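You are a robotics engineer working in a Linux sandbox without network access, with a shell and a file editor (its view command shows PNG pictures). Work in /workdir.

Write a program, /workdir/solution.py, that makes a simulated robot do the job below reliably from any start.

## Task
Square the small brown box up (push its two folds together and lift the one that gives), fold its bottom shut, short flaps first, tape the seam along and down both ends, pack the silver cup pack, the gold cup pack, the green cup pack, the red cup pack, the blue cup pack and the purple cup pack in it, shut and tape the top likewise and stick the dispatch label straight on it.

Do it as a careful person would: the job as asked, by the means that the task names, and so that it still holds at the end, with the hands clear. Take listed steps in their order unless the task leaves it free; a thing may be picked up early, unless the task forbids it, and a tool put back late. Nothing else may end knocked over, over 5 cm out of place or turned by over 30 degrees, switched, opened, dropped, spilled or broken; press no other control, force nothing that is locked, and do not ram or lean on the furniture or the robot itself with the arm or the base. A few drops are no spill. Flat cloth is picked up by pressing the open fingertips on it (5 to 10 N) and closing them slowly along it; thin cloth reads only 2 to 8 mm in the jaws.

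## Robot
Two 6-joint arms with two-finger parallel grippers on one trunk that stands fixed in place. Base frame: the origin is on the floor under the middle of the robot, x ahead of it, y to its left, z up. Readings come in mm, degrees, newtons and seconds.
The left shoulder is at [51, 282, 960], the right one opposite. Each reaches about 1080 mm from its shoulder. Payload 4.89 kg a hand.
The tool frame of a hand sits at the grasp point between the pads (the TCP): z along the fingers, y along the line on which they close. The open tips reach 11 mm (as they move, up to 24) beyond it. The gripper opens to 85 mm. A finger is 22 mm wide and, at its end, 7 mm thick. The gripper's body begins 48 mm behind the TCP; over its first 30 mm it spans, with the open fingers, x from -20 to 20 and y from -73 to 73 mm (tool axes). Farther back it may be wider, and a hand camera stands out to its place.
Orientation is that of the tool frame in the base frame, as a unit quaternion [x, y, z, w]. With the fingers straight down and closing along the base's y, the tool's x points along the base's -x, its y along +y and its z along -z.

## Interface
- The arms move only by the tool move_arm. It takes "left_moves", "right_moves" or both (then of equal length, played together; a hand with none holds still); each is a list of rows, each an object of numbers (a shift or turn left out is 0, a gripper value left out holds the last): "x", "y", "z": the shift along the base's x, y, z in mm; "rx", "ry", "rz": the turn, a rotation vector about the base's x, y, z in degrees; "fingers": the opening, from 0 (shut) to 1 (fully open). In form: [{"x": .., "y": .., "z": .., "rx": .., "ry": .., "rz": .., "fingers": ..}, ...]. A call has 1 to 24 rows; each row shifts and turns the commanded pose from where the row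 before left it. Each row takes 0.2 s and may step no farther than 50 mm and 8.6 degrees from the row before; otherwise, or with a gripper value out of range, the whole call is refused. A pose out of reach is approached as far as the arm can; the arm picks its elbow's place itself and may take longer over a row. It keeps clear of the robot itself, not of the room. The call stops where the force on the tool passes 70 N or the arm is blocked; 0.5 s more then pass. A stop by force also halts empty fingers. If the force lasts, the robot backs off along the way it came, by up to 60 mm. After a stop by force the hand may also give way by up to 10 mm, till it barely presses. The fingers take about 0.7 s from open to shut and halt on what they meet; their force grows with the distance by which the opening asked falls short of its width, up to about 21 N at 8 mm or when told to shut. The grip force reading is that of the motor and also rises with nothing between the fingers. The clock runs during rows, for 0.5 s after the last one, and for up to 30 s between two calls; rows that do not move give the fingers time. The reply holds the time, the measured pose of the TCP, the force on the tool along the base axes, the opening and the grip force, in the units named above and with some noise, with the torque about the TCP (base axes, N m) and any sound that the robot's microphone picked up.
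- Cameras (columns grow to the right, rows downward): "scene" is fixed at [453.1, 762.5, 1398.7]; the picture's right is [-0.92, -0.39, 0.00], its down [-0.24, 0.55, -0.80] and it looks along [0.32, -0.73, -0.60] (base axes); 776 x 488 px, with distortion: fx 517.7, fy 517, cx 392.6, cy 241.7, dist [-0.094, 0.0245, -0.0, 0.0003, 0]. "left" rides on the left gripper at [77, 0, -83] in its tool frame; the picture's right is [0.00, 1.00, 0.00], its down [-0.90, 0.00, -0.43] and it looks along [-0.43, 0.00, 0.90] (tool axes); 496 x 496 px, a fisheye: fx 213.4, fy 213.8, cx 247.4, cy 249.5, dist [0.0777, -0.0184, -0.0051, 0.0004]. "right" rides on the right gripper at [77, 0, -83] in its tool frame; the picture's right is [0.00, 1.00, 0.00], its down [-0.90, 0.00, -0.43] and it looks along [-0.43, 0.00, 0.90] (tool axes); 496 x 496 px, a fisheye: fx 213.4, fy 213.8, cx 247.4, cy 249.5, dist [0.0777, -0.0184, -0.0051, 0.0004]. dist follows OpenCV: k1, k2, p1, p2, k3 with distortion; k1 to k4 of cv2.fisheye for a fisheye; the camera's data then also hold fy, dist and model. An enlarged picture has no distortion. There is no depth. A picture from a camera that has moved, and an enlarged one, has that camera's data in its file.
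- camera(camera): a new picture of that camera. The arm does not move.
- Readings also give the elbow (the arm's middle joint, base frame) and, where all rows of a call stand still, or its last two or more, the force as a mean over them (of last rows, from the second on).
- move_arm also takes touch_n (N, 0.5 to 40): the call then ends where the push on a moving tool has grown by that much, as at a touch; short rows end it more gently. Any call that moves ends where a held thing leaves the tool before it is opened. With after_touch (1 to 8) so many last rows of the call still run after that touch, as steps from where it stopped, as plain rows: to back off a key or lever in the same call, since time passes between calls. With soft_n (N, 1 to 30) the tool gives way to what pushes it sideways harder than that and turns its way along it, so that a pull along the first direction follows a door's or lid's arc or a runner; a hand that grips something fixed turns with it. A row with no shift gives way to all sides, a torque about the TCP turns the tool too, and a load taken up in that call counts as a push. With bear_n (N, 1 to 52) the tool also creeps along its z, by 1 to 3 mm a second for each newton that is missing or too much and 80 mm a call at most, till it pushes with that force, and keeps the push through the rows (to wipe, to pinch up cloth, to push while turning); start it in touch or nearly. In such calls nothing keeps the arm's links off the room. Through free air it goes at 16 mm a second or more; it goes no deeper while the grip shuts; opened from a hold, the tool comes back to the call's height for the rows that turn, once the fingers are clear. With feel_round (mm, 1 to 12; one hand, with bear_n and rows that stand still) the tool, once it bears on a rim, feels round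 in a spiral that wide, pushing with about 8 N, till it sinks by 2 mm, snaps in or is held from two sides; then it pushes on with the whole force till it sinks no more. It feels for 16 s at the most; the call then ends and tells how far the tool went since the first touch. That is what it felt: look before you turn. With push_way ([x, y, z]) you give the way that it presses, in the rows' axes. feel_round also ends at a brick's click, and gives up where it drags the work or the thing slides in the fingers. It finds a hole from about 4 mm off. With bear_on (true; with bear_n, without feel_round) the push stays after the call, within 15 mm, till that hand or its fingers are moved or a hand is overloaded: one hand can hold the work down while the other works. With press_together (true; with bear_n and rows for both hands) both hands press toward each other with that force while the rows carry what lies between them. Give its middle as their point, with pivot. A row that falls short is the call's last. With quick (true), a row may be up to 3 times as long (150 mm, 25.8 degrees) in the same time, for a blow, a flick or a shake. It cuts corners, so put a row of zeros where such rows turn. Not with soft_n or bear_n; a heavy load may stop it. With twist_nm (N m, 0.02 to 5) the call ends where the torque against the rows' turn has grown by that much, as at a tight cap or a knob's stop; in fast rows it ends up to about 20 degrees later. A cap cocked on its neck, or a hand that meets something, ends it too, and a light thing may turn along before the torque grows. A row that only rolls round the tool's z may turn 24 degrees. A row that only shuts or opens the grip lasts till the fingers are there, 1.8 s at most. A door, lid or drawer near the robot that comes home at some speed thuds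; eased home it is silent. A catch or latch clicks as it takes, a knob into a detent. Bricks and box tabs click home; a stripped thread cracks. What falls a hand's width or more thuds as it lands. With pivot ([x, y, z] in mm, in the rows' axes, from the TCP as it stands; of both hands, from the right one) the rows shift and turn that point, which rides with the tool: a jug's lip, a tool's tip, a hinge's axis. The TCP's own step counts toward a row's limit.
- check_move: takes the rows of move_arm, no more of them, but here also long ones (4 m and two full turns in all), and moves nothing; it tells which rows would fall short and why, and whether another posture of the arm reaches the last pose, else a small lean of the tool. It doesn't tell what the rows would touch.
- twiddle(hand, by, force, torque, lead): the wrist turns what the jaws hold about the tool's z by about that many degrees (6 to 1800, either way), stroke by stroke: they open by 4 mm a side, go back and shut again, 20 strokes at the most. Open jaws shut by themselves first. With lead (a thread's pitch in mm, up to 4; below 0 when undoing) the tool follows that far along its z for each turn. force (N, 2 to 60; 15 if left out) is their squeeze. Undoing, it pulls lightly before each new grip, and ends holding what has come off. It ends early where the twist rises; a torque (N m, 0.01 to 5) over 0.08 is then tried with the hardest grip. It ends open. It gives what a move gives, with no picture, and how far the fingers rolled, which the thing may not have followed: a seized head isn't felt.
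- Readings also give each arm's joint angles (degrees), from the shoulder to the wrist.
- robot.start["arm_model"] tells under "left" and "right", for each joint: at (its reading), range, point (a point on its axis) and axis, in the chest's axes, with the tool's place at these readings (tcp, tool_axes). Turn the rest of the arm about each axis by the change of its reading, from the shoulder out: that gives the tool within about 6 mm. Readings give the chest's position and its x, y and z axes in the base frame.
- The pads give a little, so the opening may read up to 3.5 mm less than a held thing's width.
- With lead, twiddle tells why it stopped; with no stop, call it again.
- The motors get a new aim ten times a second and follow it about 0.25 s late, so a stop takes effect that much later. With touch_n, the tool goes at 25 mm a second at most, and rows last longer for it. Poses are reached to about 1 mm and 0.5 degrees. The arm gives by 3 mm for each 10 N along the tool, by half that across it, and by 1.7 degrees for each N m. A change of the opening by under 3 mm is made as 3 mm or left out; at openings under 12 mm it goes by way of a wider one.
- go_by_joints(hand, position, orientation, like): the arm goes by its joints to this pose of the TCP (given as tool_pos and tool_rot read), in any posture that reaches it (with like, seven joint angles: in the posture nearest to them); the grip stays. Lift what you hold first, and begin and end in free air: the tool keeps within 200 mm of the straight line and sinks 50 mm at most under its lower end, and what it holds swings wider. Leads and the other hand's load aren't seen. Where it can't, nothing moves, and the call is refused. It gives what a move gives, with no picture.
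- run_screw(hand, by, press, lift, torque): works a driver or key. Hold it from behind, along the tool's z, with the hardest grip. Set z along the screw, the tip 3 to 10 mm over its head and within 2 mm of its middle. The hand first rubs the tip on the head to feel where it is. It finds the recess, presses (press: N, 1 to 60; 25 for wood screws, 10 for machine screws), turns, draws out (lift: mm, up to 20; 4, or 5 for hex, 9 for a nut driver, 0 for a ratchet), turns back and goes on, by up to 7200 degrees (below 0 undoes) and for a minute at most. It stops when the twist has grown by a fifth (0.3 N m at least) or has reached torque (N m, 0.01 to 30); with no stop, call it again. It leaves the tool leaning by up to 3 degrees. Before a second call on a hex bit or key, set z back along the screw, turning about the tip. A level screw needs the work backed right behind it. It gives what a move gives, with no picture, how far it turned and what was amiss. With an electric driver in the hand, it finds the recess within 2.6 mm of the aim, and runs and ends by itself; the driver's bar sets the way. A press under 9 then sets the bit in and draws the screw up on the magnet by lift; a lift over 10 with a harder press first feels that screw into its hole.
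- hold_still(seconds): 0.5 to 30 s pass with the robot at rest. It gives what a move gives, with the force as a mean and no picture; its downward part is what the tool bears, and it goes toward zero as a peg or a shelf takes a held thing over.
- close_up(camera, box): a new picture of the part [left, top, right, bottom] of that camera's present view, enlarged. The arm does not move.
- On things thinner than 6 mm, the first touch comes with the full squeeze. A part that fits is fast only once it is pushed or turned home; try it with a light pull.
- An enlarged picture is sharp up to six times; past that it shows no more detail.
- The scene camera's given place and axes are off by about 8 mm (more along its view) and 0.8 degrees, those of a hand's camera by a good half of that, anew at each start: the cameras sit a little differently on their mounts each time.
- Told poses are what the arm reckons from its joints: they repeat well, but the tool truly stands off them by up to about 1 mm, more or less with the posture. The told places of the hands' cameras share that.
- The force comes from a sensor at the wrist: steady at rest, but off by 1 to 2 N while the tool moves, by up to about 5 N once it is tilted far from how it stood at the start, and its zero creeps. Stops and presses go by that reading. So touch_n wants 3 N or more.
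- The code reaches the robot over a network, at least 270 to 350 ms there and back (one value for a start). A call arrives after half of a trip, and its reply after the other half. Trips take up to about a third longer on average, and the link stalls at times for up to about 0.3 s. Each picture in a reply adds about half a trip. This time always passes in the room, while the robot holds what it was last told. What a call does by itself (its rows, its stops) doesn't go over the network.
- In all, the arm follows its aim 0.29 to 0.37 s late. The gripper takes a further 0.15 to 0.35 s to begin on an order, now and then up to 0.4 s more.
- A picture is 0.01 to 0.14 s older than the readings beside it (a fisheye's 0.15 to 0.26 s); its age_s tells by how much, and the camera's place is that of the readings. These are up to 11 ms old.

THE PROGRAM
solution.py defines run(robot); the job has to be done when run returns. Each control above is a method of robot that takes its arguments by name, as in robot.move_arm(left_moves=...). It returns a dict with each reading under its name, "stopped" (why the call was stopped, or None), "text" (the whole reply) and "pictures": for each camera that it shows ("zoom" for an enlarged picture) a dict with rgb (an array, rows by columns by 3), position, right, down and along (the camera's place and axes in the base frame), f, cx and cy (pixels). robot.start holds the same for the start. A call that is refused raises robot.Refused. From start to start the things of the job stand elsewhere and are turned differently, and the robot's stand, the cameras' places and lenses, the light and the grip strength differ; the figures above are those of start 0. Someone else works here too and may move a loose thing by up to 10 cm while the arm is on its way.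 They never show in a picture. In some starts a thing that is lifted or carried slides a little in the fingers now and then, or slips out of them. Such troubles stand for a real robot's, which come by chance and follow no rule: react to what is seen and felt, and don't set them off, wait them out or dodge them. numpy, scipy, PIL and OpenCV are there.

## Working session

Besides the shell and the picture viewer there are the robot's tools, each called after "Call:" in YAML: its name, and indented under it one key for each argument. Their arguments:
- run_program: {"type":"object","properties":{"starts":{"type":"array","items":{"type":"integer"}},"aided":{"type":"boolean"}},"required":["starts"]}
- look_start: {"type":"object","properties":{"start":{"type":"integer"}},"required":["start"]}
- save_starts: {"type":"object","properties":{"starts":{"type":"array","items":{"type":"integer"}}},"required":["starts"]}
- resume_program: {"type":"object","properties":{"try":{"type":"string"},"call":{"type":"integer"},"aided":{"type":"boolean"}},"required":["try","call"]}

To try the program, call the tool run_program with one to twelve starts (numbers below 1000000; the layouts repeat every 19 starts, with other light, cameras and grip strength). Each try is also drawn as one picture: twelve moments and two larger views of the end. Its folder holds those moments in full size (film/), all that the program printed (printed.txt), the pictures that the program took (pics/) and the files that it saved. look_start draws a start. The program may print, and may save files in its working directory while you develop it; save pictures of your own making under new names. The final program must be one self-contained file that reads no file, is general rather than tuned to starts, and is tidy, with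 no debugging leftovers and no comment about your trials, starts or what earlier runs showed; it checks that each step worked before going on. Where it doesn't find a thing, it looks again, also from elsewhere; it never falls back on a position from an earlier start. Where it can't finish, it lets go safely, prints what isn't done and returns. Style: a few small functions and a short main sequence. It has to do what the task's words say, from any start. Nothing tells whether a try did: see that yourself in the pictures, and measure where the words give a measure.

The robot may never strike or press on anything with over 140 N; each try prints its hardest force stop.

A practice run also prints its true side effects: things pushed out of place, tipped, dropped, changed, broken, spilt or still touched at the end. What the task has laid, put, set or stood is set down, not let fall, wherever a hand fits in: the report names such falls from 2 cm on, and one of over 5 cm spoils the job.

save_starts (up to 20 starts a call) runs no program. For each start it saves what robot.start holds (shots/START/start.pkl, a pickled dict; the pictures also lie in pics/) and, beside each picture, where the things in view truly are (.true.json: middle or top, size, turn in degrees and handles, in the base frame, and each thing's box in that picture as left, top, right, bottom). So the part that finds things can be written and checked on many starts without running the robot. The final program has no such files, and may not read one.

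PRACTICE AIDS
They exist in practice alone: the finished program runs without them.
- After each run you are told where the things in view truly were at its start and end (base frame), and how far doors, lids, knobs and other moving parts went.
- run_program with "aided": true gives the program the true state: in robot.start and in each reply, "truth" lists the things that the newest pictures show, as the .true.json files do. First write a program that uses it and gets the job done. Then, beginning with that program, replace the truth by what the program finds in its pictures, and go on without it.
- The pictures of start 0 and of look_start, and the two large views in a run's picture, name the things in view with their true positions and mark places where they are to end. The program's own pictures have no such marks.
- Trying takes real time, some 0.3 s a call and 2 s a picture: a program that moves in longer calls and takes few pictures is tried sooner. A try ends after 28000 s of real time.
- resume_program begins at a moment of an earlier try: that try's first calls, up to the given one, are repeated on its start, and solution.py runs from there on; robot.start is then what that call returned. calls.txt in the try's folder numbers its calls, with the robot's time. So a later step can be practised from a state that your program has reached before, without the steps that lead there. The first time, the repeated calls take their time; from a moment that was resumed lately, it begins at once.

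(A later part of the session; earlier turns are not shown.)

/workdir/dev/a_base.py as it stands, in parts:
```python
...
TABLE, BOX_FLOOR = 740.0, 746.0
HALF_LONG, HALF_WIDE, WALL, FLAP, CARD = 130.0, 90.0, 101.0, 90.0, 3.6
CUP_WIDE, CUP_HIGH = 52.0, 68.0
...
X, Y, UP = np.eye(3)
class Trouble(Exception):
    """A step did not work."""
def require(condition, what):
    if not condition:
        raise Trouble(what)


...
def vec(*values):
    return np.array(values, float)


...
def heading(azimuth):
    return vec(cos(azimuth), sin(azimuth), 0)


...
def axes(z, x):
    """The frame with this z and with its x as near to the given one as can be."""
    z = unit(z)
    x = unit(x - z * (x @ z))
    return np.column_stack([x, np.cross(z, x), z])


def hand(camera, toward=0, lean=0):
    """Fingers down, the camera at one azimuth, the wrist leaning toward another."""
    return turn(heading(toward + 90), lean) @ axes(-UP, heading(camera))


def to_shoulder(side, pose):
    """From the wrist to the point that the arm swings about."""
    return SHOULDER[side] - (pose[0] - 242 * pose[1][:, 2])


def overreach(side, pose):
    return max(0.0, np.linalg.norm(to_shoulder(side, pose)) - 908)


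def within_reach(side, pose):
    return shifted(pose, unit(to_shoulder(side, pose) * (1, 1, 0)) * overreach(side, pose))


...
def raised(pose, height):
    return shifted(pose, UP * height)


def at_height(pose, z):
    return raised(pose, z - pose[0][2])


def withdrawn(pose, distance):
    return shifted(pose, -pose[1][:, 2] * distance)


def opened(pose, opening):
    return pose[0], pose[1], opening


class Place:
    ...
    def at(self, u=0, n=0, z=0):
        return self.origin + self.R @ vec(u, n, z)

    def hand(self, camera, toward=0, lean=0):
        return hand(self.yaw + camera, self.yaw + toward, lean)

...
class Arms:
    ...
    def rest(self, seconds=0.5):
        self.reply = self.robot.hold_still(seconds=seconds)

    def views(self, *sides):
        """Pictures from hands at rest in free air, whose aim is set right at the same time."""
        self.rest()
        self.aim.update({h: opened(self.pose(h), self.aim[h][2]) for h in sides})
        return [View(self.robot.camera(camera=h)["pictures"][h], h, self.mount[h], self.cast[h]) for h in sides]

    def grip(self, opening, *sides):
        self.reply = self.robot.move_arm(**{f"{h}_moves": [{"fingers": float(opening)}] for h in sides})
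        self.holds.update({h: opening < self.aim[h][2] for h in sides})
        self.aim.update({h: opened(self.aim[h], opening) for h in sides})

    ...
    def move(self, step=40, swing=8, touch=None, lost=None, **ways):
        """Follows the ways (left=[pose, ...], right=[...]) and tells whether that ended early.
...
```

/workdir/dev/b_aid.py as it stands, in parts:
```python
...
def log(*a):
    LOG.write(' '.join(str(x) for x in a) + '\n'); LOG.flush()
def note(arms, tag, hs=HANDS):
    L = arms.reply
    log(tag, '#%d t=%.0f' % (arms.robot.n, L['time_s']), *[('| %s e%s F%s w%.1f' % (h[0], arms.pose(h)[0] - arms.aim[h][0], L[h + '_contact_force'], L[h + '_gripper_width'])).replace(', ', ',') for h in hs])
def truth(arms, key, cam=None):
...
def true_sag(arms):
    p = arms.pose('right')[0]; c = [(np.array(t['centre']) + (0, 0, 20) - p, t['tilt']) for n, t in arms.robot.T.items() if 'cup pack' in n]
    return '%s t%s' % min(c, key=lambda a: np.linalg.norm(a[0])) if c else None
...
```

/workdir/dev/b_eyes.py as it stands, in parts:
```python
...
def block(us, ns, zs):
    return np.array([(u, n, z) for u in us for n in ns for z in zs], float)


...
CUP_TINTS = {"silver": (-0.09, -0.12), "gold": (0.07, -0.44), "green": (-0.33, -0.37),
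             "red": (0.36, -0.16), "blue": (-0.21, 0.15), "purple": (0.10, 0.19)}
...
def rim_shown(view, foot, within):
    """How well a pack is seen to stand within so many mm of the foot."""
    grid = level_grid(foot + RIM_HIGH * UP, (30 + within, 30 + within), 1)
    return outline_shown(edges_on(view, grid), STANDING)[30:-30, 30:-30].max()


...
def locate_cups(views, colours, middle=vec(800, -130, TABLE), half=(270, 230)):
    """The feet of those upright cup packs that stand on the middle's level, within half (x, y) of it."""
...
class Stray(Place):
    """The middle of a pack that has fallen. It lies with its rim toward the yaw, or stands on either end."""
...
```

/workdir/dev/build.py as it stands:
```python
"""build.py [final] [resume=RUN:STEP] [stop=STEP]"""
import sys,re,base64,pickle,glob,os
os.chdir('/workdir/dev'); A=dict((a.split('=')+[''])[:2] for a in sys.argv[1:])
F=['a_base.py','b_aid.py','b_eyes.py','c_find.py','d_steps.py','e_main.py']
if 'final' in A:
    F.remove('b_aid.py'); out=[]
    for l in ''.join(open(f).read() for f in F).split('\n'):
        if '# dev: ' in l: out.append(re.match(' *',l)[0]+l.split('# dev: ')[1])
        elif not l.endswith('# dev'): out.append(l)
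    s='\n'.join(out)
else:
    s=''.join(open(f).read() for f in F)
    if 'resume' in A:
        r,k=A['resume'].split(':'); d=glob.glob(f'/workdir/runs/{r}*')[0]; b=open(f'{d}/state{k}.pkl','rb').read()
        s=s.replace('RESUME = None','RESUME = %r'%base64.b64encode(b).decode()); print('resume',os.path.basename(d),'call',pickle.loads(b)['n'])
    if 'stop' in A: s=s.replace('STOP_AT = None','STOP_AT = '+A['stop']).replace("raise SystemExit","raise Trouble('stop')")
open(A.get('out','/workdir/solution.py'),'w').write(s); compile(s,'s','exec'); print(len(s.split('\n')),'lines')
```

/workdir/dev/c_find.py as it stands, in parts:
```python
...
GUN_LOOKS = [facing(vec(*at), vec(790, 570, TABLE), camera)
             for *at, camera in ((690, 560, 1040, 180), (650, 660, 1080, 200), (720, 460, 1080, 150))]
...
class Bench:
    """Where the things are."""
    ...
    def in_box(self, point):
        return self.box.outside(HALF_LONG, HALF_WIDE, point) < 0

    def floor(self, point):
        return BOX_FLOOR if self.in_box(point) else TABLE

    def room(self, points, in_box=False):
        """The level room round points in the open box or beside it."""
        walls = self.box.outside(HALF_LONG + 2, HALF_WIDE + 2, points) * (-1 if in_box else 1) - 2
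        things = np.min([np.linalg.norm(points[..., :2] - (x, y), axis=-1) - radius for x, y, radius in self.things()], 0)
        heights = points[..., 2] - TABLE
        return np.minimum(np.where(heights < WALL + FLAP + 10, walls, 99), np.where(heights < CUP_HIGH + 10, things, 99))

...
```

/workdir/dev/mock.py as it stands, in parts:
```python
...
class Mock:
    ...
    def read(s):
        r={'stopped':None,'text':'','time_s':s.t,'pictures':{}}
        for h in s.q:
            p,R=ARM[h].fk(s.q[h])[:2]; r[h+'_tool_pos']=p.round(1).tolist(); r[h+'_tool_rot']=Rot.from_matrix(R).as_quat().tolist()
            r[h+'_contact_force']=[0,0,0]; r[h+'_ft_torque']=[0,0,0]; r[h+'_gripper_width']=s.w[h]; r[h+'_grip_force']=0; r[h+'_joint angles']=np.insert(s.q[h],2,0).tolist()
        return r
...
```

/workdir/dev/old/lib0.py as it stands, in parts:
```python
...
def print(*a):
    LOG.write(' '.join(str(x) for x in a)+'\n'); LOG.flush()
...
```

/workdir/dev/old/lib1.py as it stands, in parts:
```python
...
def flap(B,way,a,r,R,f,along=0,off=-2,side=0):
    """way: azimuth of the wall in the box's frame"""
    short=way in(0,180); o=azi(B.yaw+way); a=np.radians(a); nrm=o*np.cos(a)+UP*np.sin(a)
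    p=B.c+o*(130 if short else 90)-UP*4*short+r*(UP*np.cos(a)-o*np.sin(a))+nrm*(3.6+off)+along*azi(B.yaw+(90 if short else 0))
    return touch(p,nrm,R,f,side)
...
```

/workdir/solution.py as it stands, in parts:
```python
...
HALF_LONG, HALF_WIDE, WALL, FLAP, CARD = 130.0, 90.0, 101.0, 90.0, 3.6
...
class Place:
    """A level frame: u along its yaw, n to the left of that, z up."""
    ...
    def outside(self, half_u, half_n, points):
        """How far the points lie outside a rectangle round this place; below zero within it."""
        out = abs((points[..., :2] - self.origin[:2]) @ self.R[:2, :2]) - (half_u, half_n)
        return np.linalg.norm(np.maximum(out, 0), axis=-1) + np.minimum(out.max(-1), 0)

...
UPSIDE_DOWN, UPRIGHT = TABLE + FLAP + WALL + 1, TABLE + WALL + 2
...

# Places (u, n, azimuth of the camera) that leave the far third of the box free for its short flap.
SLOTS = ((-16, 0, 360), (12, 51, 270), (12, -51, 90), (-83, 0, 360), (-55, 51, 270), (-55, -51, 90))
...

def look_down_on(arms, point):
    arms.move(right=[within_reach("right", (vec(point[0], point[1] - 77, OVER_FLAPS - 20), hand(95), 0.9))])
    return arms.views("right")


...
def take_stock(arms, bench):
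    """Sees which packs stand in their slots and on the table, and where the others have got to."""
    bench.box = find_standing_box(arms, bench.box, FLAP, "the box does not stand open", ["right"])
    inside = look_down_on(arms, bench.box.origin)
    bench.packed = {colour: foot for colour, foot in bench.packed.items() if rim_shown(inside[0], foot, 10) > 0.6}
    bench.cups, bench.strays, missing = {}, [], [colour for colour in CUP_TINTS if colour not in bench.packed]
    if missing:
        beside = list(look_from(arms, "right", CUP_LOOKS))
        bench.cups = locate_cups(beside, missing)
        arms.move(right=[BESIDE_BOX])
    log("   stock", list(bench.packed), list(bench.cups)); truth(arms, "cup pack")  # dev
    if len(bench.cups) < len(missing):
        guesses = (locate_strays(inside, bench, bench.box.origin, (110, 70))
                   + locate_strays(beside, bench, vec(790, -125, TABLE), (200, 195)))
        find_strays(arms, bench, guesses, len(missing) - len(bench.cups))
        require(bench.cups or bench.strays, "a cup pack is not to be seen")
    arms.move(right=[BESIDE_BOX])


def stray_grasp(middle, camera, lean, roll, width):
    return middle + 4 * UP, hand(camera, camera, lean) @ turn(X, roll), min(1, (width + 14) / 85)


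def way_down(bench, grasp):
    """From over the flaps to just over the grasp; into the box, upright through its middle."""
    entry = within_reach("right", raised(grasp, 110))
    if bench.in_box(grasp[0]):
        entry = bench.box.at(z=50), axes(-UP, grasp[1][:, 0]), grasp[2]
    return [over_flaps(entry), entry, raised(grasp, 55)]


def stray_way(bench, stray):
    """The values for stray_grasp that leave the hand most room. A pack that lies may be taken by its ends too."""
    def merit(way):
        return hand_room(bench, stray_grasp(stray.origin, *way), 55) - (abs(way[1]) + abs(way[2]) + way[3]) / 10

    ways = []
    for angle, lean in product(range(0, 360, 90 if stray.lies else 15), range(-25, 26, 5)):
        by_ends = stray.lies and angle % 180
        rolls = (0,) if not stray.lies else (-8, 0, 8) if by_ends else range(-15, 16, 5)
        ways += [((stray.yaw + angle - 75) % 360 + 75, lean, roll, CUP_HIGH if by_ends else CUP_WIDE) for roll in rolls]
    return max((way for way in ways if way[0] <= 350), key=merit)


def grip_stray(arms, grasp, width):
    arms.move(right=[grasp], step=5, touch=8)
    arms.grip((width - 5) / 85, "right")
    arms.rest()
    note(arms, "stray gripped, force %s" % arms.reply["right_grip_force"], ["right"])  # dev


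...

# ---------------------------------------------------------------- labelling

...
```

Call:
resume_program:
  try: "055_start92"
  call: 222
  aided: true

```text
start 92: the program ran to its end; ended at 537 s after 39 calls; force stops 0; side effects: none; picture: runs/059_start92/film.png
truly, at the start (base frame, mm): small brown box middle [738.0, 287.0, 742.0], turned -73.0 degrees; silver cup pack middle [715.0, -165.0, 774.0], turned 147.0 degrees; small brown box inside top [696.0, 274.0, 833.0], turned -73.0 degrees; gold cup pack middle [743.0, -66.0, 774.0], turned -115.0 degrees; green cup pack middle [977.0, -238.0, 774.0], turned -76.0 degrees; red cup pack middle [837.0, -112.0, 774.0], turned -15.0 degrees; blue cup pack middle [639.0, -84.0, 774.0], turned -174.0 degrees; purple cup pack middle [830.0, -206.0, 774.0], turned -13.0 degrees; dispatch label middle [950.0, -127.0, 815.0], turned -82.0 degrees; small brown box front bottom flap middle [646.0, 258.0, 742.0], turned to 0.0 degrees (shut 90.0, open 0.0); small brown box left bottom flap middle [638.0, 298.0, 749.0], turned to 0.0 degrees (shut 90.0, open 0.0); small brown box back bottom flap middle [700.0, 86.0, 752.0], turned to 0.0 degrees (shut 90.0, open 0.0); small brown box right bottom flap middle [715.0, 49.0, 745.0], turned to -0.0 degrees (shut 90.0, open 0.0); small brown box left wall middle [726.0, 325.0, 749.0], turned to 2.0 degrees (shut 90.0, open 0.0); small brown box back wall middle [792.0, 115.0, 752.0], turned to 178.0 degrees (shut 90.0, open 0.0)
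truly, at the end (base frame, mm): small brown box middle [709.0, 232.0, 792.0], turned 0.0 degrees; small brown box inside top [709.0, 140.0, 748.0], turned 0.0 degrees; gold cup pack middle [743.0, -66.0, 774.0], turned -115.0 degrees; green cup pack middle [977.0, -238.0, 774.0], turned -76.0 degrees; dispatch label middle [950.0, -127.0, 815.0], turned -82.0 degrees; small brown box front top flap middle [709.0, 232.0, 889.0], turned to -0.3 degrees (shut 90.0, open 0.0); small brown box right top flap middle [841.0, 140.0, 885.0], turned to 0.0 degrees (shut 90.0, open 0.0); small brown box back top flap middle [709.0, 49.0, 889.0], turned to 1.0 degrees (shut 90.0, open 0.0); small brown box left top flap middle [577.0, 140.0, 885.0], turned to 0.3 degrees (shut 90.0, open 0.0); small brown box right wall middle [841.0, 139.0, 792.0], turned to 89.9 degrees (shut 90.0, open 0.0); small brown box back wall middle [709.0, 48.0, 792.0], turned to 90.1 degrees (shut 90.0, open 0.0); small brown box left wall middle [577.0, 140.0, 792.0], turned to 89.9 degrees (shut 90.0, open 0.0); small brown box front bottom flap middle [709.0, 186.0, 742.0], turned to 90.2 degrees (shut 90.0, open 0.0); small brown box right bottom flap middle [795.0, 140.0, 746.0], turned to 91.1 degrees (shut 90.0, open 0.0); small brown box back bottom flap middle [709.0, 94.0, 742.0], turned to 90.3 degrees (shut 90.0, open 0.0); small brown box left bottom flap middle [623.0, 140.0, 746.0], turned to 91.0 degrees (shut 90.0, open 0.0)
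truly, parts that move: small brown box front bottom flap turns from 90 (shut) to 0 (open) degrees: 0 at the start, 0 to 90.3 on the way, 90.2 at the end; small brown box left bottom flap turns from 90 (shut) to 0 (open) degrees: 0 at the start, 0 to 91.6 on the way, 91 at the end; small brown box back bottom flap turns from 90 (shut) to 0 (open) degrees: 0 at the start, 0 to 90.3 on the way, 90.3 at the end; small brown box right bottom flap turns from 90 (shut) to 0 (open) degrees: -0 at the start, -0 to 91.1 on the way, 91.1 at the end; small brown box left wall turns from 90 (shut) to 0 (open) degrees: 2 at the start, 2 to 89.9 on the way, 89.9 at the end; small brown box back wall turns from 90 (shut) to 0 (open) degrees: 178 at the start, 90.1 to 178 on the way, 90.1 at the end; small brown box back top flap turns from 90 (shut) to 0 (open) degrees: 1 at the start, 1 to 1 on the way, 1 at the end; small brown box right wall turns from 90 (shut) to 0 (open) degrees: 89.9 at the start, 89.9 to 89.9 on the way, 89.9 at the end
```

```bash
cd /workdir/runs; cat 059*/log.txt | cut -c1-150
```

```text
[709.2 128.2 843. ] 0.09621843816617402
52 [-1.2 -1.7  0.1] [709.0, 221.0, 792.0] [('front', 0.4), ('back', 1.0)]
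48 [-0.7 -0.6 -0.3] [709.0, 221.0, 792.0] [('front', 0.4), ('back', 1.0)]
44 [-0.8 -1.1 -0.4] [709.0, 221.0, 792.0] [('front', 0.4), ('back', 1.0)]
40 [-1.1 -1.2 -0.1] [709.0, 221.0, 792.0] [('front', 0.4), ('back', 1.0)]
36 [-0.6 -0.9 -0.4] [709.0, 221.0, 792.0] [('front', 0.4), ('back', 1.0)]
32 [-0.8 -1.   0. ] [709.0, 221.0, 792.0] [('front', 0.4), ('back', 1.0)]
52 [-1.2 -1.7 -0.6] [709.0, 221.0, 792.0] [('front', 0.4), ('back', 1.0)]
56 [-1.2 -2.3  0.3] [709.0, 221.0, 792.0] [('front', 0.4), ('back', 1.0)]
60 [-0.9 -1.9 -0.2] [709.0, 221.0, 792.0] [('front', 0.4), ('back', 1.0)]
64 [-0.8 -1.6  0. ] [709.0, 224.0, 792.0] [('front', -0.2), ('back', 1.0)]
68 [-0.7 -1.4 -0.7] [709.0, 228.0, 792.0] [('front', -0.3), ('back', 1.0)]
72 [-1.  -2.3 -0.3] [709.0, 232.0, 792.0] [('front', -0.3), ('back', 1.0)]
```

```bash
cd /workdir/dev; cp d_steps.py old/d_steps_055.py; python3 - <<'E'
s=open('d_steps.py').read()
a=s.index('# Places (u, n, azimuth of the camera)'); b=s.index('def look_down_on')
new='''# Places (u, n, and the hand's azimuth and least lean) that leave the far third of the box free for its short flap.
SLOTS = ((-16, 0, 360, 10), (12, 51, 270, 15), (12, -51, 90, 15), (-83, 0, 360, 10), (-55, 51, 270, 15), (-55, -51, 90, 15))
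CUP_GRIP = CUP_HIGH - 14
OVER_FLAPS = UPRIGHT + FLAP + CUP_GRIP + 30
BESIDE_BOX = (vec(710, -70, OVER_FLAPS), hand(215, 215, 10), 0.9)
RIM_WAY = 260


def cup_grasp(foot, camera, lean, opening=0.9):
    return foot + CUP_GRIP * UP, hand(camera, camera, lean), opening


def over_flaps(pose):
    return within_reach("right", at_height(pose, OVER_FLAPS))


def hand_room(bench, pose, lift=80):
    """The least room round the right hand and wrist, up to 15 mm; less also where they cannot be lifted from there."""
    position, R, opening = pose
    fingers = [block([-11, 0, 11], vec(-1, 1) * (42.5 * opening + out), [z]) for out, z in ((8, 17), (8, -10), (20, -32))]
    knuckles = block([-20, 20], np.linspace(-1, 1, 5) * (62 + 11 * opening), [-48, -78])
    body = [radius * heading(a) - back * UP for a in range(0, 360, 45) for radius, back in ((52, 85), (44, 130), (44, 170))]
    joint = np.outer((80, 120, 160), axes(R[:, 2], to_shoulder("right", pose) * (1, 1, 0))[:, 0] @ R) - 200 * UP
    points = position + np.vstack([*fingers, knuckles, body, joint, block([60, 100], [-25, 25], [-76, -110])]) @ R.T
    return min(bench.room(points, bench.in_box(position)).min(), 3 * (points[:, 2].min() - bench.floor(position)),
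               15 - 3 * overreach("right", raised(pose, lift)))


def free_way(bench, foot, liked, least):
    """The azimuth and lean of the hand that leave it most room at the pack, near the liked azimuth."""
    return max(product(range(95, 326, 10), (least, 20)),
               key=lambda way: hand_room(bench, cup_grasp(foot, *way)) - abs(way[0] - liked) / 50 - way[1] / 5)


def holds_cup(arms):
    arms.rest()
    return arms.read("right", "grip_force") > 1


def squeeze_cup(arms, width):
    """Gently, for the cups are thin. Tells whether there is a pack between the fingers."""
    arms.grip((width - 6) / 85, "right")
    held = holds_cup(arms)
    note(arms, "cup gripped, force %s" % arms.reply["right_grip_force"], ["right"])  # dev
    return held


def carry_cup(arms, poses, step):
    """Tells whether the pack is still in the hand."""
    return not arms.move(right=[opened(p, arms.aim["right"][2]) for p in poses], step=step, lost=lambda: not holds_cup(arms))


def set_down(arms, pose):
    """Feels for the floor, as the pack may have slid down in the fingers, and opens them as the pose says."""
    arms.move(right=[opened(raised(pose, -6), arms.aim["right"][2])], step=3, touch=4)
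    note(arms, "set %.0f" % (arms.aim["right"][0] - pose[0])[2], ["right"])  # dev
    arms.grip(pose[2], "right")
    arms.rest()


def grasp_cup(arms, colour, foot, way):
    """Goes down to the pack in stages, seeing that it is still there, and grips it. Tells whether it was."""
    for height in (110, 50):
        arms.move(right=[within_reach("right", raised(cup_grasp(foot, *way), height))])
        expected, foot = foot, locate_cups(arms.views("right"), [colour], foot, (40, 40)).get(colour)
        truth(arms, colour)  # dev
        if foot is None or np.linalg.norm(foot - expected) > 10:
            return False
    arms.move(right=[cup_grasp((foot + expected) / 2, *way)], step=12)
    log("   way", way)  # dev
    return squeeze_cup(arms, CUP_WIDE)


def low_way(bench, grasp, way, camera):
    """As low as the other things allow to a spot beside the box, where the hand turns to the camera's azimuth."""
    def poses(u, aside, height):
        start, end = grasp[0] + (height - CUP_GRIP) * UP, bench.box.at(u, -aside, TABLE - UPRIGHT + height)
        return ([within_reach("right", cup_grasp(foot, *way, grasp[2])) for foot in np.linspace(start, end, 9)]
                + [cup_grasp(end, azimuth, way[1], grasp[2]) for azimuth in np.linspace(way[0], camera, 4)[1:]])

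    def merit(spot):
        feet = np.array([pose[0] - CUP_GRIP * UP for pose in poses(*spot)])
        room = min(10, bench.room(feet).min() - CUP_WIDE / 2, *[hand_room(bench, pose, 0) for pose in poses(*spot)])
        return room - spot[2] / 15 - np.linalg.norm(np.subtract(spot[:2], (60, 150))) / 30

    best = max(product(range(-30, 91, 30), (155, 185, 215, 245), (20, 100)), key=merit)
    log("   low way", best, round(merit(best), 1))  # dev
    return [poses(*best)[i] for i in (0, 8, 9, 10, 11)]


def stow_cup(arms, route, place):
    """Carries the gripped pack along the route and into the box, and sets it down. Tells whether it stands there."""
    high = [raised(route[-1], 100), over_flaps(route[-1]), over_flaps(place), raised(place, 110), raised(place, 33)]
    high = [within_reach("right", pose) for pose in high]
    if not (carry_cup(arms, route[:1], 12) and carry_cup(arms, route[1:], 20) and carry_cup(arms, high, 45)):
        return False
    set_down(arms, place)
    arms.move(right=[raised(place, 50)], step=25)
    stands = rim_shown(arms.views("right")[0], place[0] - CUP_GRIP * UP, 8)
    log("   stands", round(stands, 2), true_sag(arms))  # dev
    return stands > 0.55


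def slot_pose(bench, u, n, camera, lean):
    """The hand's pose at the slot, moved a little if something is in the way there, and the room that it then has."""
    def pose(du, dn):
        return cup_grasp(bench.box.at(u + du, n + dn, BOX_FLOOR - UPRIGHT), bench.box.yaw + camera, lean, (CUP_WIDE + 7) / 85)

    def room(shift):
        return min(0, bench.room(pose(*shift)[0], True) - CUP_WIDE / 2 - 2, hand_room(bench, pose(*shift), 0) + 4)

    best = max(product(range(-21, min(22, 16 - u), 3), range(-15, 16, 3)), key=lambda shift: room(shift) - np.hypot(*shift) / 9)
    return pose(*best), room(best)


def pack_cup(arms, bench, colour):
    """Packs it into the first slot that has room and that the hand reaches. Tells whether that worked."""
    def choice(u, n, camera, lean):
        way = free_way(bench, foot, camera, lean)
        place, room = slot_pose(bench, u, n, camera, way[1])
        return (room < -2, overreach("right", at_height(place, OVER_FLAPS)) > 33), way, place, camera

    foot = bench.cups.pop(colour)
    (crowded, _), way, place, camera = min((choice(*slot) for slot in SLOTS), key=lambda c: c[0])
    require(not crowded, "a fallen cup pack leaves no room in the box")
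    log("   slot", (place[0] - bench.box.origin) @ bench.box.R, camera)  # dev
    packed = grasp_cup(arms, colour, foot, way) and stow_cup(arms, low_way(bench, arms.aim["right"], way, camera), place)
    arms.move(right=[within_reach("right", raised(arms.aim["right"], 40)), over_flaps(arms.aim["right"]), BESIDE_BOX])
    if packed:
        bench.packed[colour] = place[0] - CUP_GRIP * UP
    return packed


'''
s=s[:a]+new+s[b:]
a=s.index('def grip_stray'); b=s.index('# ---------------------------------------------------------------- labelling')
new='''def lodged(bench, stray):
    """Whether it has fallen into the near part of the box, where it may stay, and where the hand cannot get at it."""
    return (bench.in_box(stray.origin) and (stray.origin - bench.box.origin) @ bench.box.u < 15
            and hand_room(bench, stray_grasp(stray.origin, *stray_way(bench, stray)), 55) < -4)


def clear_stray(arms, bench, stray):
    """Puts it on a free part of the table; one that lies, with its rim toward RIM_WAY. Gives it there, or None."""
    def merit(goal):
        room = hand_room(bench, stray_grasp(goal.origin, camera, *way[1:])) + min(50, bench.room(goal.origin))
        return room - np.linalg.norm(goal.origin[:2] - (740, -170)) / 10

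    way = stray_way(bench, stray)
    grasp = stray_grasp(stray.origin, *way)
    log("   stray way", way, round(hand_room(bench, grasp, 55), 1))  # dev
    require(hand_room(bench, grasp, 55) > -12, "the hand has no room at a fallen cup pack")
    camera = (way[0] - stray.yaw + RIM_WAY - 75) % 360 + 75 if stray.lies else 180
    spots = product(range(660, 841, 20), range(-260, -79, 20))
    goal = max((Stray(x, y, TABLE, RIM_WAY, stray.lies) for x, y in spots), key=merit)
    there = stray_grasp(goal.origin, camera, *way[1:])
    halfway = at_height(stray_grasp(goal.origin, (way[0] + camera) / 2, 0, 0, way[3]), OVER_FLAPS - 50)
    down = way_down(bench, grasp)
    arms.move(right=down[:2])
    require(not arms.move(right=down[2:], step=5, swing=3, touch=10), "the way to a fallen cup pack is barred")
    arms.move(right=[grasp], step=5, touch=8)
    if squeeze_cup(arms, way[3]) and carry_cup(arms, [*down[::-1], halfway, raised(there, 100), raised(there, 25)], 25):
        set_down(arms, there)
        arms.move(right=[withdrawn(arms.aim["right"], 70)], step=20)
        return goal
    arms.move(right=[raised(arms.aim["right"], 55), over_flaps(arms.aim["right"])], step=25)


def tip_stray(arms, stray):
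    """Turns the pack by a quarter, so that one with its rim toward RIM_WAY comes to stand."""
    def leaning(middle, lean):
        return middle, hand(RIM_WAY - 180, RIM_WAY, lean), 0.9

    grasp, after = leaning(stray.origin, 55), Stray(*stray.origin[:2], TABLE, 0, not stray.lies)
    arms.move(right=[at_height(arms.aim["right"], TABLE + 160), (stray.origin + 130 * UP, hand(200), 0.9),
                     leaning(stray.origin + 130 * UP, 0), raised(grasp, 80), raised(grasp, 45)])
    arms.move(right=[grasp], step=5, touch=8)
    if squeeze_cup(arms, CUP_WIDE) and carry_cup(arms, [leaning(stray.origin + 30 * UP, lean) for lean in (55, -35)], 12):
        set_down(arms, leaning(after.origin, -35))
    arms.move(right=[withdrawn(arms.aim["right"], 70)], step=20)


def pack(arms, bench):
    """Packs that have fallen are taken out of the box at once, and stood up when the others are out of the way."""
    arms.move(left=[GUN_LOOKS[0]], right=[BESIDE_BOX])
    loose = []
    for _ in range(24):
        if loose and (bench.in_box(loose[0].origin) or not bench.cups):
            bench.strays.remove(loose[0])
            stray = clear_stray(arms, bench, loose[0])
            if stray and not bench.cups:
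                tip_stray(arms, stray)
        elif bench.cups and pack_cup(arms, bench, min(bench.cups, key=list(CUP_TINTS).index)) and bench.cups:
            continue
        take_stock(arms, bench)
        loose = [stray for stray in bench.strays if not lodged(bench, stray)]
        if len(bench.packed) + len(bench.strays) - len(loose) == len(CUP_TINTS):
            return
    raise Trouble("the cup packs do not all get into the box")


'''
s=s[:a]+new+s[b:]
open('d_steps.py','w').write(s)
E
python3 build.py; cat dry.py; sed -n 1,60p mock.py
```

```text
1519 lines
"""dry.py [layouts] : kinematic dry run with stubbed vision; -v lists each call"""
import sys,os,io,json,glob,re,contextlib,numpy as np
from multiprocessing import Pool
import mock,lay
GUNS={1:(694,541,-10)}
for f in glob.glob('/workdir/runs/036_*/truth.json'):
    g=json.load(open(f))['red tape gun']; GUNS[int(f.split('start')[1].split('/')[0])%19]=(*g['handles'][0][:2],g['yaw'])
if os.path.exists('/workdir/dev/guns.json'): GUNS.update({int(k):v for k,v in json.load(open('/workdir/dev/guns.json')).items()})
def one(L):
    os.makedirs(f'/tmp/mock{L}',exist_ok=True); os.chdir(f'/tmp/mock{L}')
    g={}; exec(open('/workdir/solution.py').read(),g); m=mock.Mock(); m.obst.pop('cups'); T=lay.truth(L); P=g['Place']; vec=g['vec']
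    b=T['small brown box inside']; y=np.radians(b['yaw']); c=np.array(b['top'][:2])+44.5*np.array([-np.sin(y),np.cos(y)]); yaw=b['yaw']+180
    S={'flat':P(*(vec(*c,740)-90*g['heading'](yaw)),yaw)}
    gun=GUNS.get(L,(c[0]-30,c[1]+290,-12)); l=T['dispatch label']
    def locate(views,solids,colour,guess,*a):
        if colour=='brown': return S['flat']
        if colour=='red': return P(*gun[:2],769,gun[2])
        return P(*l['centre'],l['yaw']+90) if guess.origin[2]==815 else guess
    sr=g['slide_route']; ofb=g['on_flat_box']
    def on_flat(f,h):
        if h==60: S['flat']=f
        return ofb(f,h)
    g.update(locate=locate,on_flat_box=on_flat,locate_box=lambda v,s,guess,size:(guess,size),search=lambda *a:(0,0,0),fit=lambda v,m,start,*a:(np.array(start,float),1),
      locate_cups=lambda v,cols,*a:{k:vec(*T[k+' cup pack']['centre'][:2],740) for k in cols},
      feel=lambda arms,free,guess,f,gv:(arms.move(left=[free,guess],step=6,swing=4),0)[1],require=lambda *a:None,truth=lambda *a:None,snap=lambda *a,**k:None,handle_seat=lambda a:np.zeros(4),cup_sag=lambda a:0,rim_shown=lambda *a:1,true_sag=lambda a:0)
    if os.environ.get('SEAT'):
        import itertools; cyc=itertools.cycle([0,1,0, 0,0,1,0, 0,0,0,0,0]); g['handle_seat']=lambda a:np.full(4,np.nan if next(cyc) else 0)
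    class FV:
        tint=0
        def sample(s,*a): return -np.ones((2,2,2))
        pixels=local=channel=lambda s,*a:0
    g['Arms'].views=lambda s,*h:[FV() for _ in h]
    g['Arms'].heard=property(lambda s:['rip','snap'],lambda s,v:None)
    w=g['Arms'].width; g['Arms'].width=lambda s,h:w(s,h) or 22
    bg=g['begin']
    def begin(a,b,t):
        print('STEP',t[0][0]); bg(a,b,t); m.obst.pop('box',0)
        if 'label' in t[0][0] or 'tape the top' in t[0][0]: m.obst['box']=([-134,-94,-103],[134,94,3],b.box)
        if 'tape the bottom' in t[0][0]: m.obst['box']=([-134,-94,-192],[134,94,3],b.box)
        m.obst['leaflet']=([925,0,740],[1100,420,760])
        m.obst['gun']=([65,-45,-29],[250,80,29],b.gun); m.obst['handle']=([-60,-12,-29],[72,12,18],b.gun)
        if 'tape' in t[0][0]: m.obst.pop('gun'); m.obst.pop('handle')
        m.obst['feeder']=([-33,-60,-75],[87,60,0],b.label)
    g['begin']=begin
    out=io.StringIO()
    with contextlib.redirect_stdout(out): g['run'](m)
    lines=out.getvalue().split('\n'); open('calls.txt','w').write(out.getvalue()); bad=[]; step='survey'
    for ln in lines:
        if ln.startswith('STEP'): step=ln[5:]
        elif ln and ln[0].isdigit():
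            cl=float(ln.split('clear ')[1].split()[0]); e=max(int(x) for x in re.findall(r'\.\.(\d+)',ln)); st=max(int(x) for x in re.findall(r'step(\d+)',ln)); s5=min(float(x) for x in re.findall(r's5=([\d.]+)',ln))
            if 'SHORT' in ln or cl<8 or e>147 or st>26 or s5<0.2: bad.append(f'   [{step}] {ln}')
        elif ln: bad.append(ln)
    route=[x.replace('   low way','').rstrip() for x in open('log.txt') if 'low way' in x]
    return f'layout {L} t={m.t:.0f} gun{tuple(int(x) for x in gun)} '+''.join(route).rstrip()+''.join('\n'+x for x in bad[:12])
if __name__=='__main__':
    for r in Pool(os.cpu_count()).imap(one,[int(a) for a in sys.argv[1:]] or range(19)): print(r,flush=True)
import numpy as np,sys,pickle,re
from scipy.spatial.transform import Rotation as Rot
from kin import ARM
def caps(h,q,width=85):
    p,R,P,Ax=ARM[h].fk(q); z=R[:,2]; W=p-242*z; n=P[4]-P[3]; n/=np.linalg.norm(n)
    hw=50+width*0.14
    return {'upper':(P[1],P[2]+131*n,60),'elbow':(P[2]+160*n,P[2],62),'fore':(P[2],P[3],45),'w1':(P[3]-15*n,P[4],45),
      'w2':(P[4]-(W-P[4])*0.15,W,45),'w3':(W-15*z,p-118*z,42),'palm':(p-72*z-R[:,1]*(hw-10),p-72*z+R[:,1]*(hw-10),22),
      'f1':(p-50*z+R[:,1]*(hw-8),p+10*z+R[:,1]*(width/2+3),11),'f2':(p-50*z-R[:,1]*(hw-8),p+10*z-R[:,1]*(width/2+3),11),
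      'cam':(p+R@[40,0,-115],p+R@[84,0,-98],22)}
def segd(a,b,c,d):
    t=np.linspace(0,1,14)[:,None]; X=a+(b-a)*t; v=d-c; s=np.clip((X-c)@v/(v@v),0,1)[:,None]
    return np.linalg.norm(X-c-s*v,axis=1).min()
def boxd(a,b,lo,hi,fr=None):
    X=a+(b-a)*np.linspace(0,1,10)[:,None]
    if fr is not None: X=(X-fr.origin)@fr.R
    return np.linalg.norm(np.maximum(0,np.maximum(lo-X,X-hi)),axis=1).min()
def clear(qs,ws,obst):
    C={h:caps(h,qs[h],ws[h]) for h in qs}; out=[]
    for n,(a,b,r) in C['left'].items():
        for m,(c,d,s) in C['right'].items(): out.append((segd(a,b,c,d)-r-s,'L%s/R%s'%(n,m)))
    for h in C:
        for n,(a,b,r) in C[h].items():
            if n in('w3','palm','cam','f1','f2'):
                for m in('fore','upper'): c,d,s=C[h][m]; out.append((segd(a,b,c,d)-r-s,'%s%s/%s'%(h[0].upper(),n,m)))
            if n in('f1','f2'): continue
            for m,(lo,hi,*fr) in obst.items(): out.append((boxd(a,b,np.array(lo),np.array(hi),*fr)-r,'%s%s/%s'%(h[0].upper(),n,m)))
    return sorted(out)
OBST={'table':([575,-340,700],[1250,800,740]),'cups':([590,-300,740],[950,-30,808])}
class Refused(Exception): pass
class Mock:
    Refused=Refused
    def __init__(s,q=None):
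        s.q=q or {'left':np.array([3.6,14.7,85.1,99.9,90,3.6]),'right':np.array([-2.5,1,95.9,97,89.9,-2.5])}
        s.cmd={h:ARM[h].fk(s.q[h])[:2] for h in s.q}; s.w={h:85. for h in s.q}; s.t=0; s.n=0; s.obst=dict(OBST)
        s.start=s.read(); s.start['arm_model']=pickle.load(open('/workdir/shots/0/start.pkl','rb'))['arm_model']
    def read(s):
        r={'stopped':None,'text':'','time_s':s.t,'pictures':{}}
        for h in s.q:
            p,R=ARM[h].fk(s.q[h])[:2]; r[h+'_tool_pos']=p.round(1).tolist(); r[h+'_tool_rot']=Rot.from_matrix(R).as_quat().tolist()
            r[h+'_contact_force']=[0,0,0]; r[h+'_ft_torque']=[0,0,0]; r[h+'_gripper_width']=s.w[h]; r[h+'_grip_force']=0; r[h+'_joint angles']=np.insert(s.q[h],2,0).tolist()
        return r
    def move_arm(s,left_moves=None,right_moves=None,**kw):
        s.n+=1; rows={h:m for h,m in(('left',left_moves),('right',right_moves)) if m}; worst=(1e9,''); err={h:0 for h in rows}; step=dict(err); s5={h:1 for h in rows}; q3={h:[999,0] for h in rows}
        N=len(next(iter(rows.values())))
        for i in range(N):
            for h in rows:
                r=rows[h][i]; p,R=s.cmd[h]; g=lambda *k:np.array([r.get(a,0) for a in k],float)
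                s.cmd[h]=(p+g('x','y','z'),Rot.from_rotvec(g('rx','ry','rz'),degrees=True).as_matrix()@R)
                if 'fingers' in r: s.w[h]=85*r['fingers']
                q,e=ARM[h].ik(*s.cmd[h],s.q[h]); err[h]=max(err[h],e); step[h]=max(step[h],np.abs(q-s.q[h]).max()); s.q[h]=q; q3[h]=[min(q3[h][0],q[2]),max(q3[h][1],q[2])]; s5[h]=min(s5[h],abs(np.sin(np.radians(q[4]))))
            if i%2==0 or i==N-1: worst=min(worst,clear(s.q,s.w,s.obst)[0])
        s.t+=0.2*N+0.9
        print(s.n,*['%s p%s q%s step%.0f s5=%.2f e%.0f..%.0f%s'%(h[0],s.cmd[h][0].round().astype(int),s.q[h].round().astype(int),step[h],s5[h],*q3[h],' SHORT %.0f'%err[h] if err[h]>1 else '') for h in rows],'clear %.0f %s'%worst)
        return s.read()
    def hold_still(s,seconds): return s.read()
    def camera(s,camera): return {'pictures':{camera:{'rgb':np.zeros((4,4,3),np.uint8)}},'stopped':None}
    def close_up(s,camera,box): return {'pictures':{'zoom':{'rgb':np.zeros((4,4,3),np.uint8)}},'stopped':None}
def from_text(L,R): return {'left':np.array(L,float),'right':np.array(R,float)}
if __name__=='__main__':
```

```bash
cd /workdir/dev; python3 - <<'E'
s=open('d_steps.py').read()
s=s.replace('''    return min(bench.room(points, bench.in_box(position)).min(), 3 * (points[:, 2].min() - bench.floor(position)),
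''','''    return min(bench.room(points, bench.in_box(position), position).min(), 3 * (points[:, 2].min() - bench.floor(position)),
''')
s=s.replace('''            bench.strays.remove(loose[0])
''','')
s=s.replace('''        require(bench.cups or bench.strays, "a cup pack is not to be seen")
''','')
s=s.replace('''        if len(bench.packed) + len(bench.strays) - len(loose) == len(CUP_TINTS):
            return
    raise Trouble("the cup packs do not all get into the box")
''','''        if not (loose or bench.cups):
            break
    require(len(bench.packed) + len(bench.strays) - len(loose) == len(CUP_TINTS), "a cup pack is missing from the box")
''')
open('d_steps.py','w').write(s)
s=open('c_find.py').read()
s=s.replace('''    def room(self, points, in_box=False):
        """The level room round points in the open box or beside it."""
        walls = self.box.outside(HALF_LONG + 2, HALF_WIDE + 2, points) * (-1 if in_box else 1) - 2
        things = np.min([np.linalg.norm(points[..., :2] - (x, y), axis=-1) - radius for x, y, radius in self.things()], 0)
''','''    def room(self, points, in_box=False, taken=UP):
        """The level room round points in the open box or beside it, apart from a pack that is taken at that point."""
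        walls = self.box.outside(HALF_LONG + 2, HALF_WIDE + 2, points) * (-1 if in_box else 1) - 2
        things = np.min([np.linalg.norm(points[..., :2] - (x, y), axis=-1) - radius for x, y, radius in self.things()
                         if np.linalg.norm(taken[:2] - (x, y)) > 14], 0)
''')
open('c_find.py','w').write(s)
E
python3 build.py; cat > mc2.py <<'E'
"""outcome of packs that fall into the box"""
import sys,random,time,collections,numpy as np,os,lay
from multiprocessing import Pool
os.chdir('/tmp'); exec(open('/workdir/solution.py').read())
def bench(k):
    b=Bench.__new__(Bench); b.gun=Place(700,600,769,0); b.label=Place(1000,-120,815,0); b.packed={}; b.strays=[]; b.cups={}; b.box=Place(710,130,UPRIGHT,0)
    for c,(u,n,*_) in zip(list(CUP_TINTS)[:k],SLOTS): b.packed[c]=b.box.at(u,n,746-843)
    return b
def one(seed):
    rnd=random.Random(seed); k=rnd.randrange(6); b=bench(k)
    while 1:
        yaw=rnd.randrange(0,360,10) if rnd.random()<.5 else rnd.randrange(0,360,90); lies=rnd.random()<.85
        s=Stray(*b.box.at(rnd.uniform(-110,110),rnd.uniform(-70,70))[:2],746,yaw,lies)
        r=b.room(np.array([s.at(-8),s.at(12)]),True).min()
        if 25<r and (r<31 or rnd.random()<.1) and b.room(np.array([s.at(34,26),s.at(34,-26)]),True).min()>0: break
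    b.strays=[s]; r=hand_room(b,stray_grasp(s.origin,*stray_way(b,s)),55); info=(k,(s.origin-b.box.origin)[:2].round(),yaw,lies,round(r))
    if not lodged(b,s): return ('grip' if r>-4 else 'tight grip' if r>-12 else 'FAIL far'),info
    for i in range(5-k):
        ok=[p for p,r in (slot_pose(b,*sl) for sl in SLOTS) if r>=-2]
        if not ok: return 'FAIL crowded',info
        b.packed[i]=ok[0][0]-CUP_GRIP*UP
    return 'left',info
if __name__=='__main__':
    t=time.time()
    for k in range(6):
        b=bench(k); p,r=slot_pose(b,*SLOTS[k]); print(k,(p[0]-b.box.origin)[:2].round(),round(r,1),round(hand_room(b,p,0),1),[round(slot_pose(b,*s)[1]) for s in SLOTS[:k]])
    print(time.time()-t)
    R=Pool(2).map(one,range(int(sys.argv[1]))); print(collections.Counter(r[0] for r in R))
    for r in [r for r in R if 'FAIL' in r[0]][:24]: print(r[0],*r[1])
E
OMP_NUM_THREADS=1 ./py mc2.py 120
```

```text
1518 lines
0 [-16.   0.] 0 15.0 []
1 [12. 51.] 0 10.8 [-28]
2 [ 12. -51.] 0 10.8 [-28, -28]
3 [-83.   0.] 0 10.6 [-28, -28, -28]
4 [-55.  51.] 0 3.6 [-28, -28, -28, -28]
5 [-55. -51.] 0 3.6 [-28, -28, -28, -28, -28]
2.060476064682007
Counter({'grip': 55, 'FAIL far': 19, 'tight grip': 18, 'left': 15, 'FAIL crowded': 13})
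FAIL far 4 [ 65. -56.] 90 True -18
FAIL crowded 3 [-87.  40.] 180 True -17
FAIL far 3 [98. 55.] 220 True -17
FAIL far 5 [100. -37.] 90 True -13
FAIL far 5 [104. -47.] 270 True -22
FAIL crowded 0 [-81. -44.] 100 True -9
FAIL far 4 [96. 62.] 180 True -28
FAIL far 4 [88. 54.] 10 True -17
FAIL far 2 [67. 54.] 270 True -21
FAIL far 5 [66. 56.] 270 True -18
FAIL crowded 3 [-66.  29.] 90 True -8
FAIL crowded 2 [-35. -60.] 160 True -20
FAIL far 2 [84. 60.] 0 True -19
FAIL far 4 [103.  52.] 270 True -28
FAIL far 4 [72. 51.] 80 True -18
FAIL far 3 [50.  4.] 240 True -13
FAIL far 5 [100. -56.] 90 True -26
FAIL crowded 3 [-64. -36.] 180 True -7
FAIL crowded 2 [-70.  12.] 90 True -5
FAIL far 4 [101.  44.] 90 True -19
FAIL far 5 [ 71. -53.] 90 True -19
FAIL crowded 3 [-66. -45.] 150 True -9
FAIL crowded 3 [-89.  42.] 180 True -19
FAIL far 4 [80. 55.] 180 True -20
```

```bash
cd /workdir/dev; python3 - <<'E'
s=open('d_steps.py').read()
s=s.replace('''def lodged(bench, stray):
    """Whether it has fallen into the near part of the box, where it may stay, and where the hand cannot get at it."""
    return (bench.in_box(stray.origin) and (stray.origin - bench.box.origin) @ bench.box.u < 15
            and hand_room(bench, stray_grasp(stray.origin, *stray_way(bench, stray)), 55) < -4)
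''','''def lodged(bench, stray):
    """Whether it has fallen into the near part of the box, where it may stay, so that the hand cannot get at it."""
    return bench.in_box(stray.origin) and (stray.origin - bench.box.origin) @ bench.box.u < 15 and not stray_way(bench, stray)
''')
s=s.replace('''    """The values for stray_grasp that leave the hand most room. A pack that lies may be taken by its ends too."""
    def merit(way):
        return hand_room(bench, stray_grasp(stray.origin, *way), 55) - (abs(way[1]) + abs(way[2]) + way[3]) / 10
''','''    """The values for stray_grasp that leave the hand most room, if any do. A pack that lies may be taken by its ends."""
    def room(way):
        return hand_room(bench, stray_grasp(stray.origin, *way), 55)
''')
s=s.replace('''    return max((way for way in ways if way[0] <= 350), key=merit)
''','''    best = max((way for way in ways if way[0] <= 350), key=lambda way: room(way) - (abs(way[1]) + abs(way[2]) + way[3]) / 10)
    log("   stray way", best, round(room(best), 1))  # dev
    return best if room(best) > -9 else None
''')
s=s.replace('''    grasp = stray_grasp(stray.origin, *way)
    log("   stray way", way, round(hand_room(bench, grasp, 55), 1))  # dev
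    require(hand_room(bench, grasp, 55) > -12, "the hand has no room at a fallen cup pack")
''','''    require(way, "the hand has no room at a fallen cup pack")
    grasp = stray_grasp(stray.origin, *way)
''')
open('d_steps.py','w').write(s)
s=open('dry.py').read()
s=s.replace("cup_sag=lambda a:0,","holds_cup=lambda a:1,")
s=s.replace("route=[x.replace('   low way','').rstrip() for x in open('log.txt') if 'low way' in x]","route=[x.replace('   low way','').replace('   slot','|').replace('   way','').replace(' ','').rstrip()+' ' for x in open('log.txt') if re.match('   (low way|way)',x)]")
open('dry.py','w').write(s)
E
python3 build.py; time OMP_NUM_THREADS=1 ./py dry.py 2>&1 | cut -c1-250
```

```text
1518 lines
layout 0 t=751 gun(710, 603, -31) (325,10) (60,185,20)7.5 (235,15) (60,155,100)3.2 (125,15) (60,245,20)5.5 (325,10) (30,185,20)7.1 (235,15) (60,155,20)8.5 (95,15) (60,245,20)5.5
layout 1 t=742 gun(694, 541, -10) (325,10) (-30,245,20)4.2 (265,15) (60,155,20)8.5 (135,15) (60,245,20)5.5 (325,10) (60,185,20)7.5 (265,15) (60,155,20)8.5 (95,15) (60,245,20)5.5
layout 2 t=743 gun(668, 660, -10) (295,10) (60,185,100)2.2 (265,15) (30,155,20)7.7 (215,15) (60,185,100)2.2 (325,10) (-30,185,20)5.4 (265,15) (60,155,20)8.5 (95,15) (60,245,20)5.5
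layout 3 t=746 gun(734, 580, -12) (325,10) (-30,185,20)5.4 (325,15) (30,185,20)7.1 (145,15) (30,245,20)5.3 (325,10) (60,185,20)7.5 (265,15) (60,155,100)3.2 (95,15) (60,245,20)5.5
layout 4 t=743 gun(732, 601, -10) (295,10) (60,185,100)2.2 (265,15) (60,155,20)8.5 (155,15) (60,245,20)5.5 (325,10) (60,185,20)7.5 (265,15) (60,155,20)8.5 (95,15) (60,245,20)5.5
layout 5 t=744 gun(721, 541, -12) (295,10) (60,185,20)7.5 (265,15) (0,185,20)6.4 (95,15) (60,245,20)5.5 (325,10) (60,185,20)7.5 (265,15) (60,155,20)8.5 (95,15) (60,245,20)5.5
layout 6 t=742 gun(734, 580, -12) (325,10) (-30,185,20)5.4 (265,15) (60,155,20)8.5 (145,15) (60,245,20)5.5 (325,10) (60,185,20)7.5 (265,15) (60,155,20)8.5 (95,15) (60,245,20)5.5
layout 7 t=744 gun(734, 580, -12) (325,10) (-30,185,20)5.4 (265,15) (60,155,20)8.5 (155,15) (60,245,20)5.5 (325,10) (60,185,20)7.5 (305,15) (60,155,20)8.5 (95,15) (60,245,20)5.5
layout 8 t=746 gun(662, 527, -8) (325,10) (30,185,20)7.1 (265,15) (60,155,100)3.2 (145,15) (30,245,20)5.3 (325,10) (60,185,20)7.5 (265,15) (60,155,20)8.5 (95,15) (60,245,20)5.5
   [square the box up] 30 l p[715 351 766] q[ -20   44   95  120   49 -117] step2 s5=0.76 e95..96 r p[715 121 913] q[ 27  49  56 112  77 -63] step1 s5=0.97 e54..56 clear -17 Lcam/gun
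   [square the box up] 31 r p[715 -81 885] q[ 17  39  75 114  90 -73] step5 s5=0.99 e46..75 clear -17 Lcam/gun
   [square the box up] 32 l p[715 371 866] q[ -22   35   92  107   50 -119] step5 s5=0.76 e92..94 r p[715 -96 955] q[ 16  35  72 107  90 -74] step3 s5=1.00 e72..74 clear -7 Lcam/gun
layout 9 t=743 gun(741, 614, -12) (325,10) (0,185,20)6.4 (265,15) (60,155,20)8.5 (175,15) (60,185,100)2.2 (325,10) (60,185,20)7.5 (225,15) (60,185,20)7.5 (95,15) (60,245,20)5.5
layout 10 t=749 gun(726, 508, -5) (325,10) (60,185,20)7.5 (265,15) (60,155,20)8.5 (95,15) (0,245,20)4.9 (325,10) (60,185,20)7.5 (265,15) (60,155,100)3.2 (95,15) (60,245,20)5.5
layout 11 t=747 gun(698, 513, -12) (325,10) (60,185,20)7.5 (275,15) (60,155,20)8.5 (95,15) (60,245,20)5.5 (325,10) (60,185,20)7.5 (265,15) (60,155,20)8.5 (95,15) (60,245,20)5.5
layout 12 t=750 gun(784, 492, -5) (325,10) (30,185,20)7.1 (265,15) (60,155,20)8.5 (95,15) (60,245,20)5.5 (325,10) (60,185,20)7.5 (265,15) (60,155,20)8.5 (95,15) (60,245,20)5.5
layout 13 t=748 gun(757, 548, -23) (325,10) (30,185,20)7.1 (265,15) (60,155,20)8.5 (95,15) (90,245,20)5.3 (325,10) (60,185,20)7.5 (265,15) (60,155,20)8.5 (175,20) (60,245,20)5.5
layout 14 t=743 gun(730, 617, -12) (325,10) (0,185,20)6.4 (215,15) (60,185,20)7.5 (185,15) (60,245,20)5.5 (325,10) (-30,185,20)5.4 (265,15) (60,155,20)8.5 (95,15) (60,245,20)5.5
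layout 15 t=748 gun(806, 492, 5) (325,10) (90,185,20)7.1 (265,15) (60,155,20)8.5 (95,15) (60,245,20)5.5 (325,10) (60,185,20)7.5 (265,15) (60,155,20)8.5 (105,15) (60,245,20)5.5
layout 16 t=746 gun(708, 577, -12) (325,10) (60,185,100)2.2 (265,15) (60,155,20)8.5 (145,15) (60,185,100)2.2 (325,10) (60,185,20)7.5 (265,15) (60,155,20)8.5 (95,15) (60,245,20)5.5
layout 17 t=746 gun(739, 504, -12) (325,10) (0,185,20)6.4 (265,15) (60,155,20)8.5 (95,15) (60,155,100)3.2 (325,10) (60,185,20)7.5 (265,15) (60,155,20)8.5 (95,15) (60,245,20)5.5
layout 18 t=747 gun(734, 630, -12) (315,10) (-30,185,20)5.4 (265,15) (60,155,20)8.5 (295,15) (60,185,100)2.2 (325,10) (0,185,20)6.4 (295,15) (60,155,20)8.5 (95,15) (60,245,20)5.5
real	2m24.146s
user	4m31.190s
sys	0m0.210s
```

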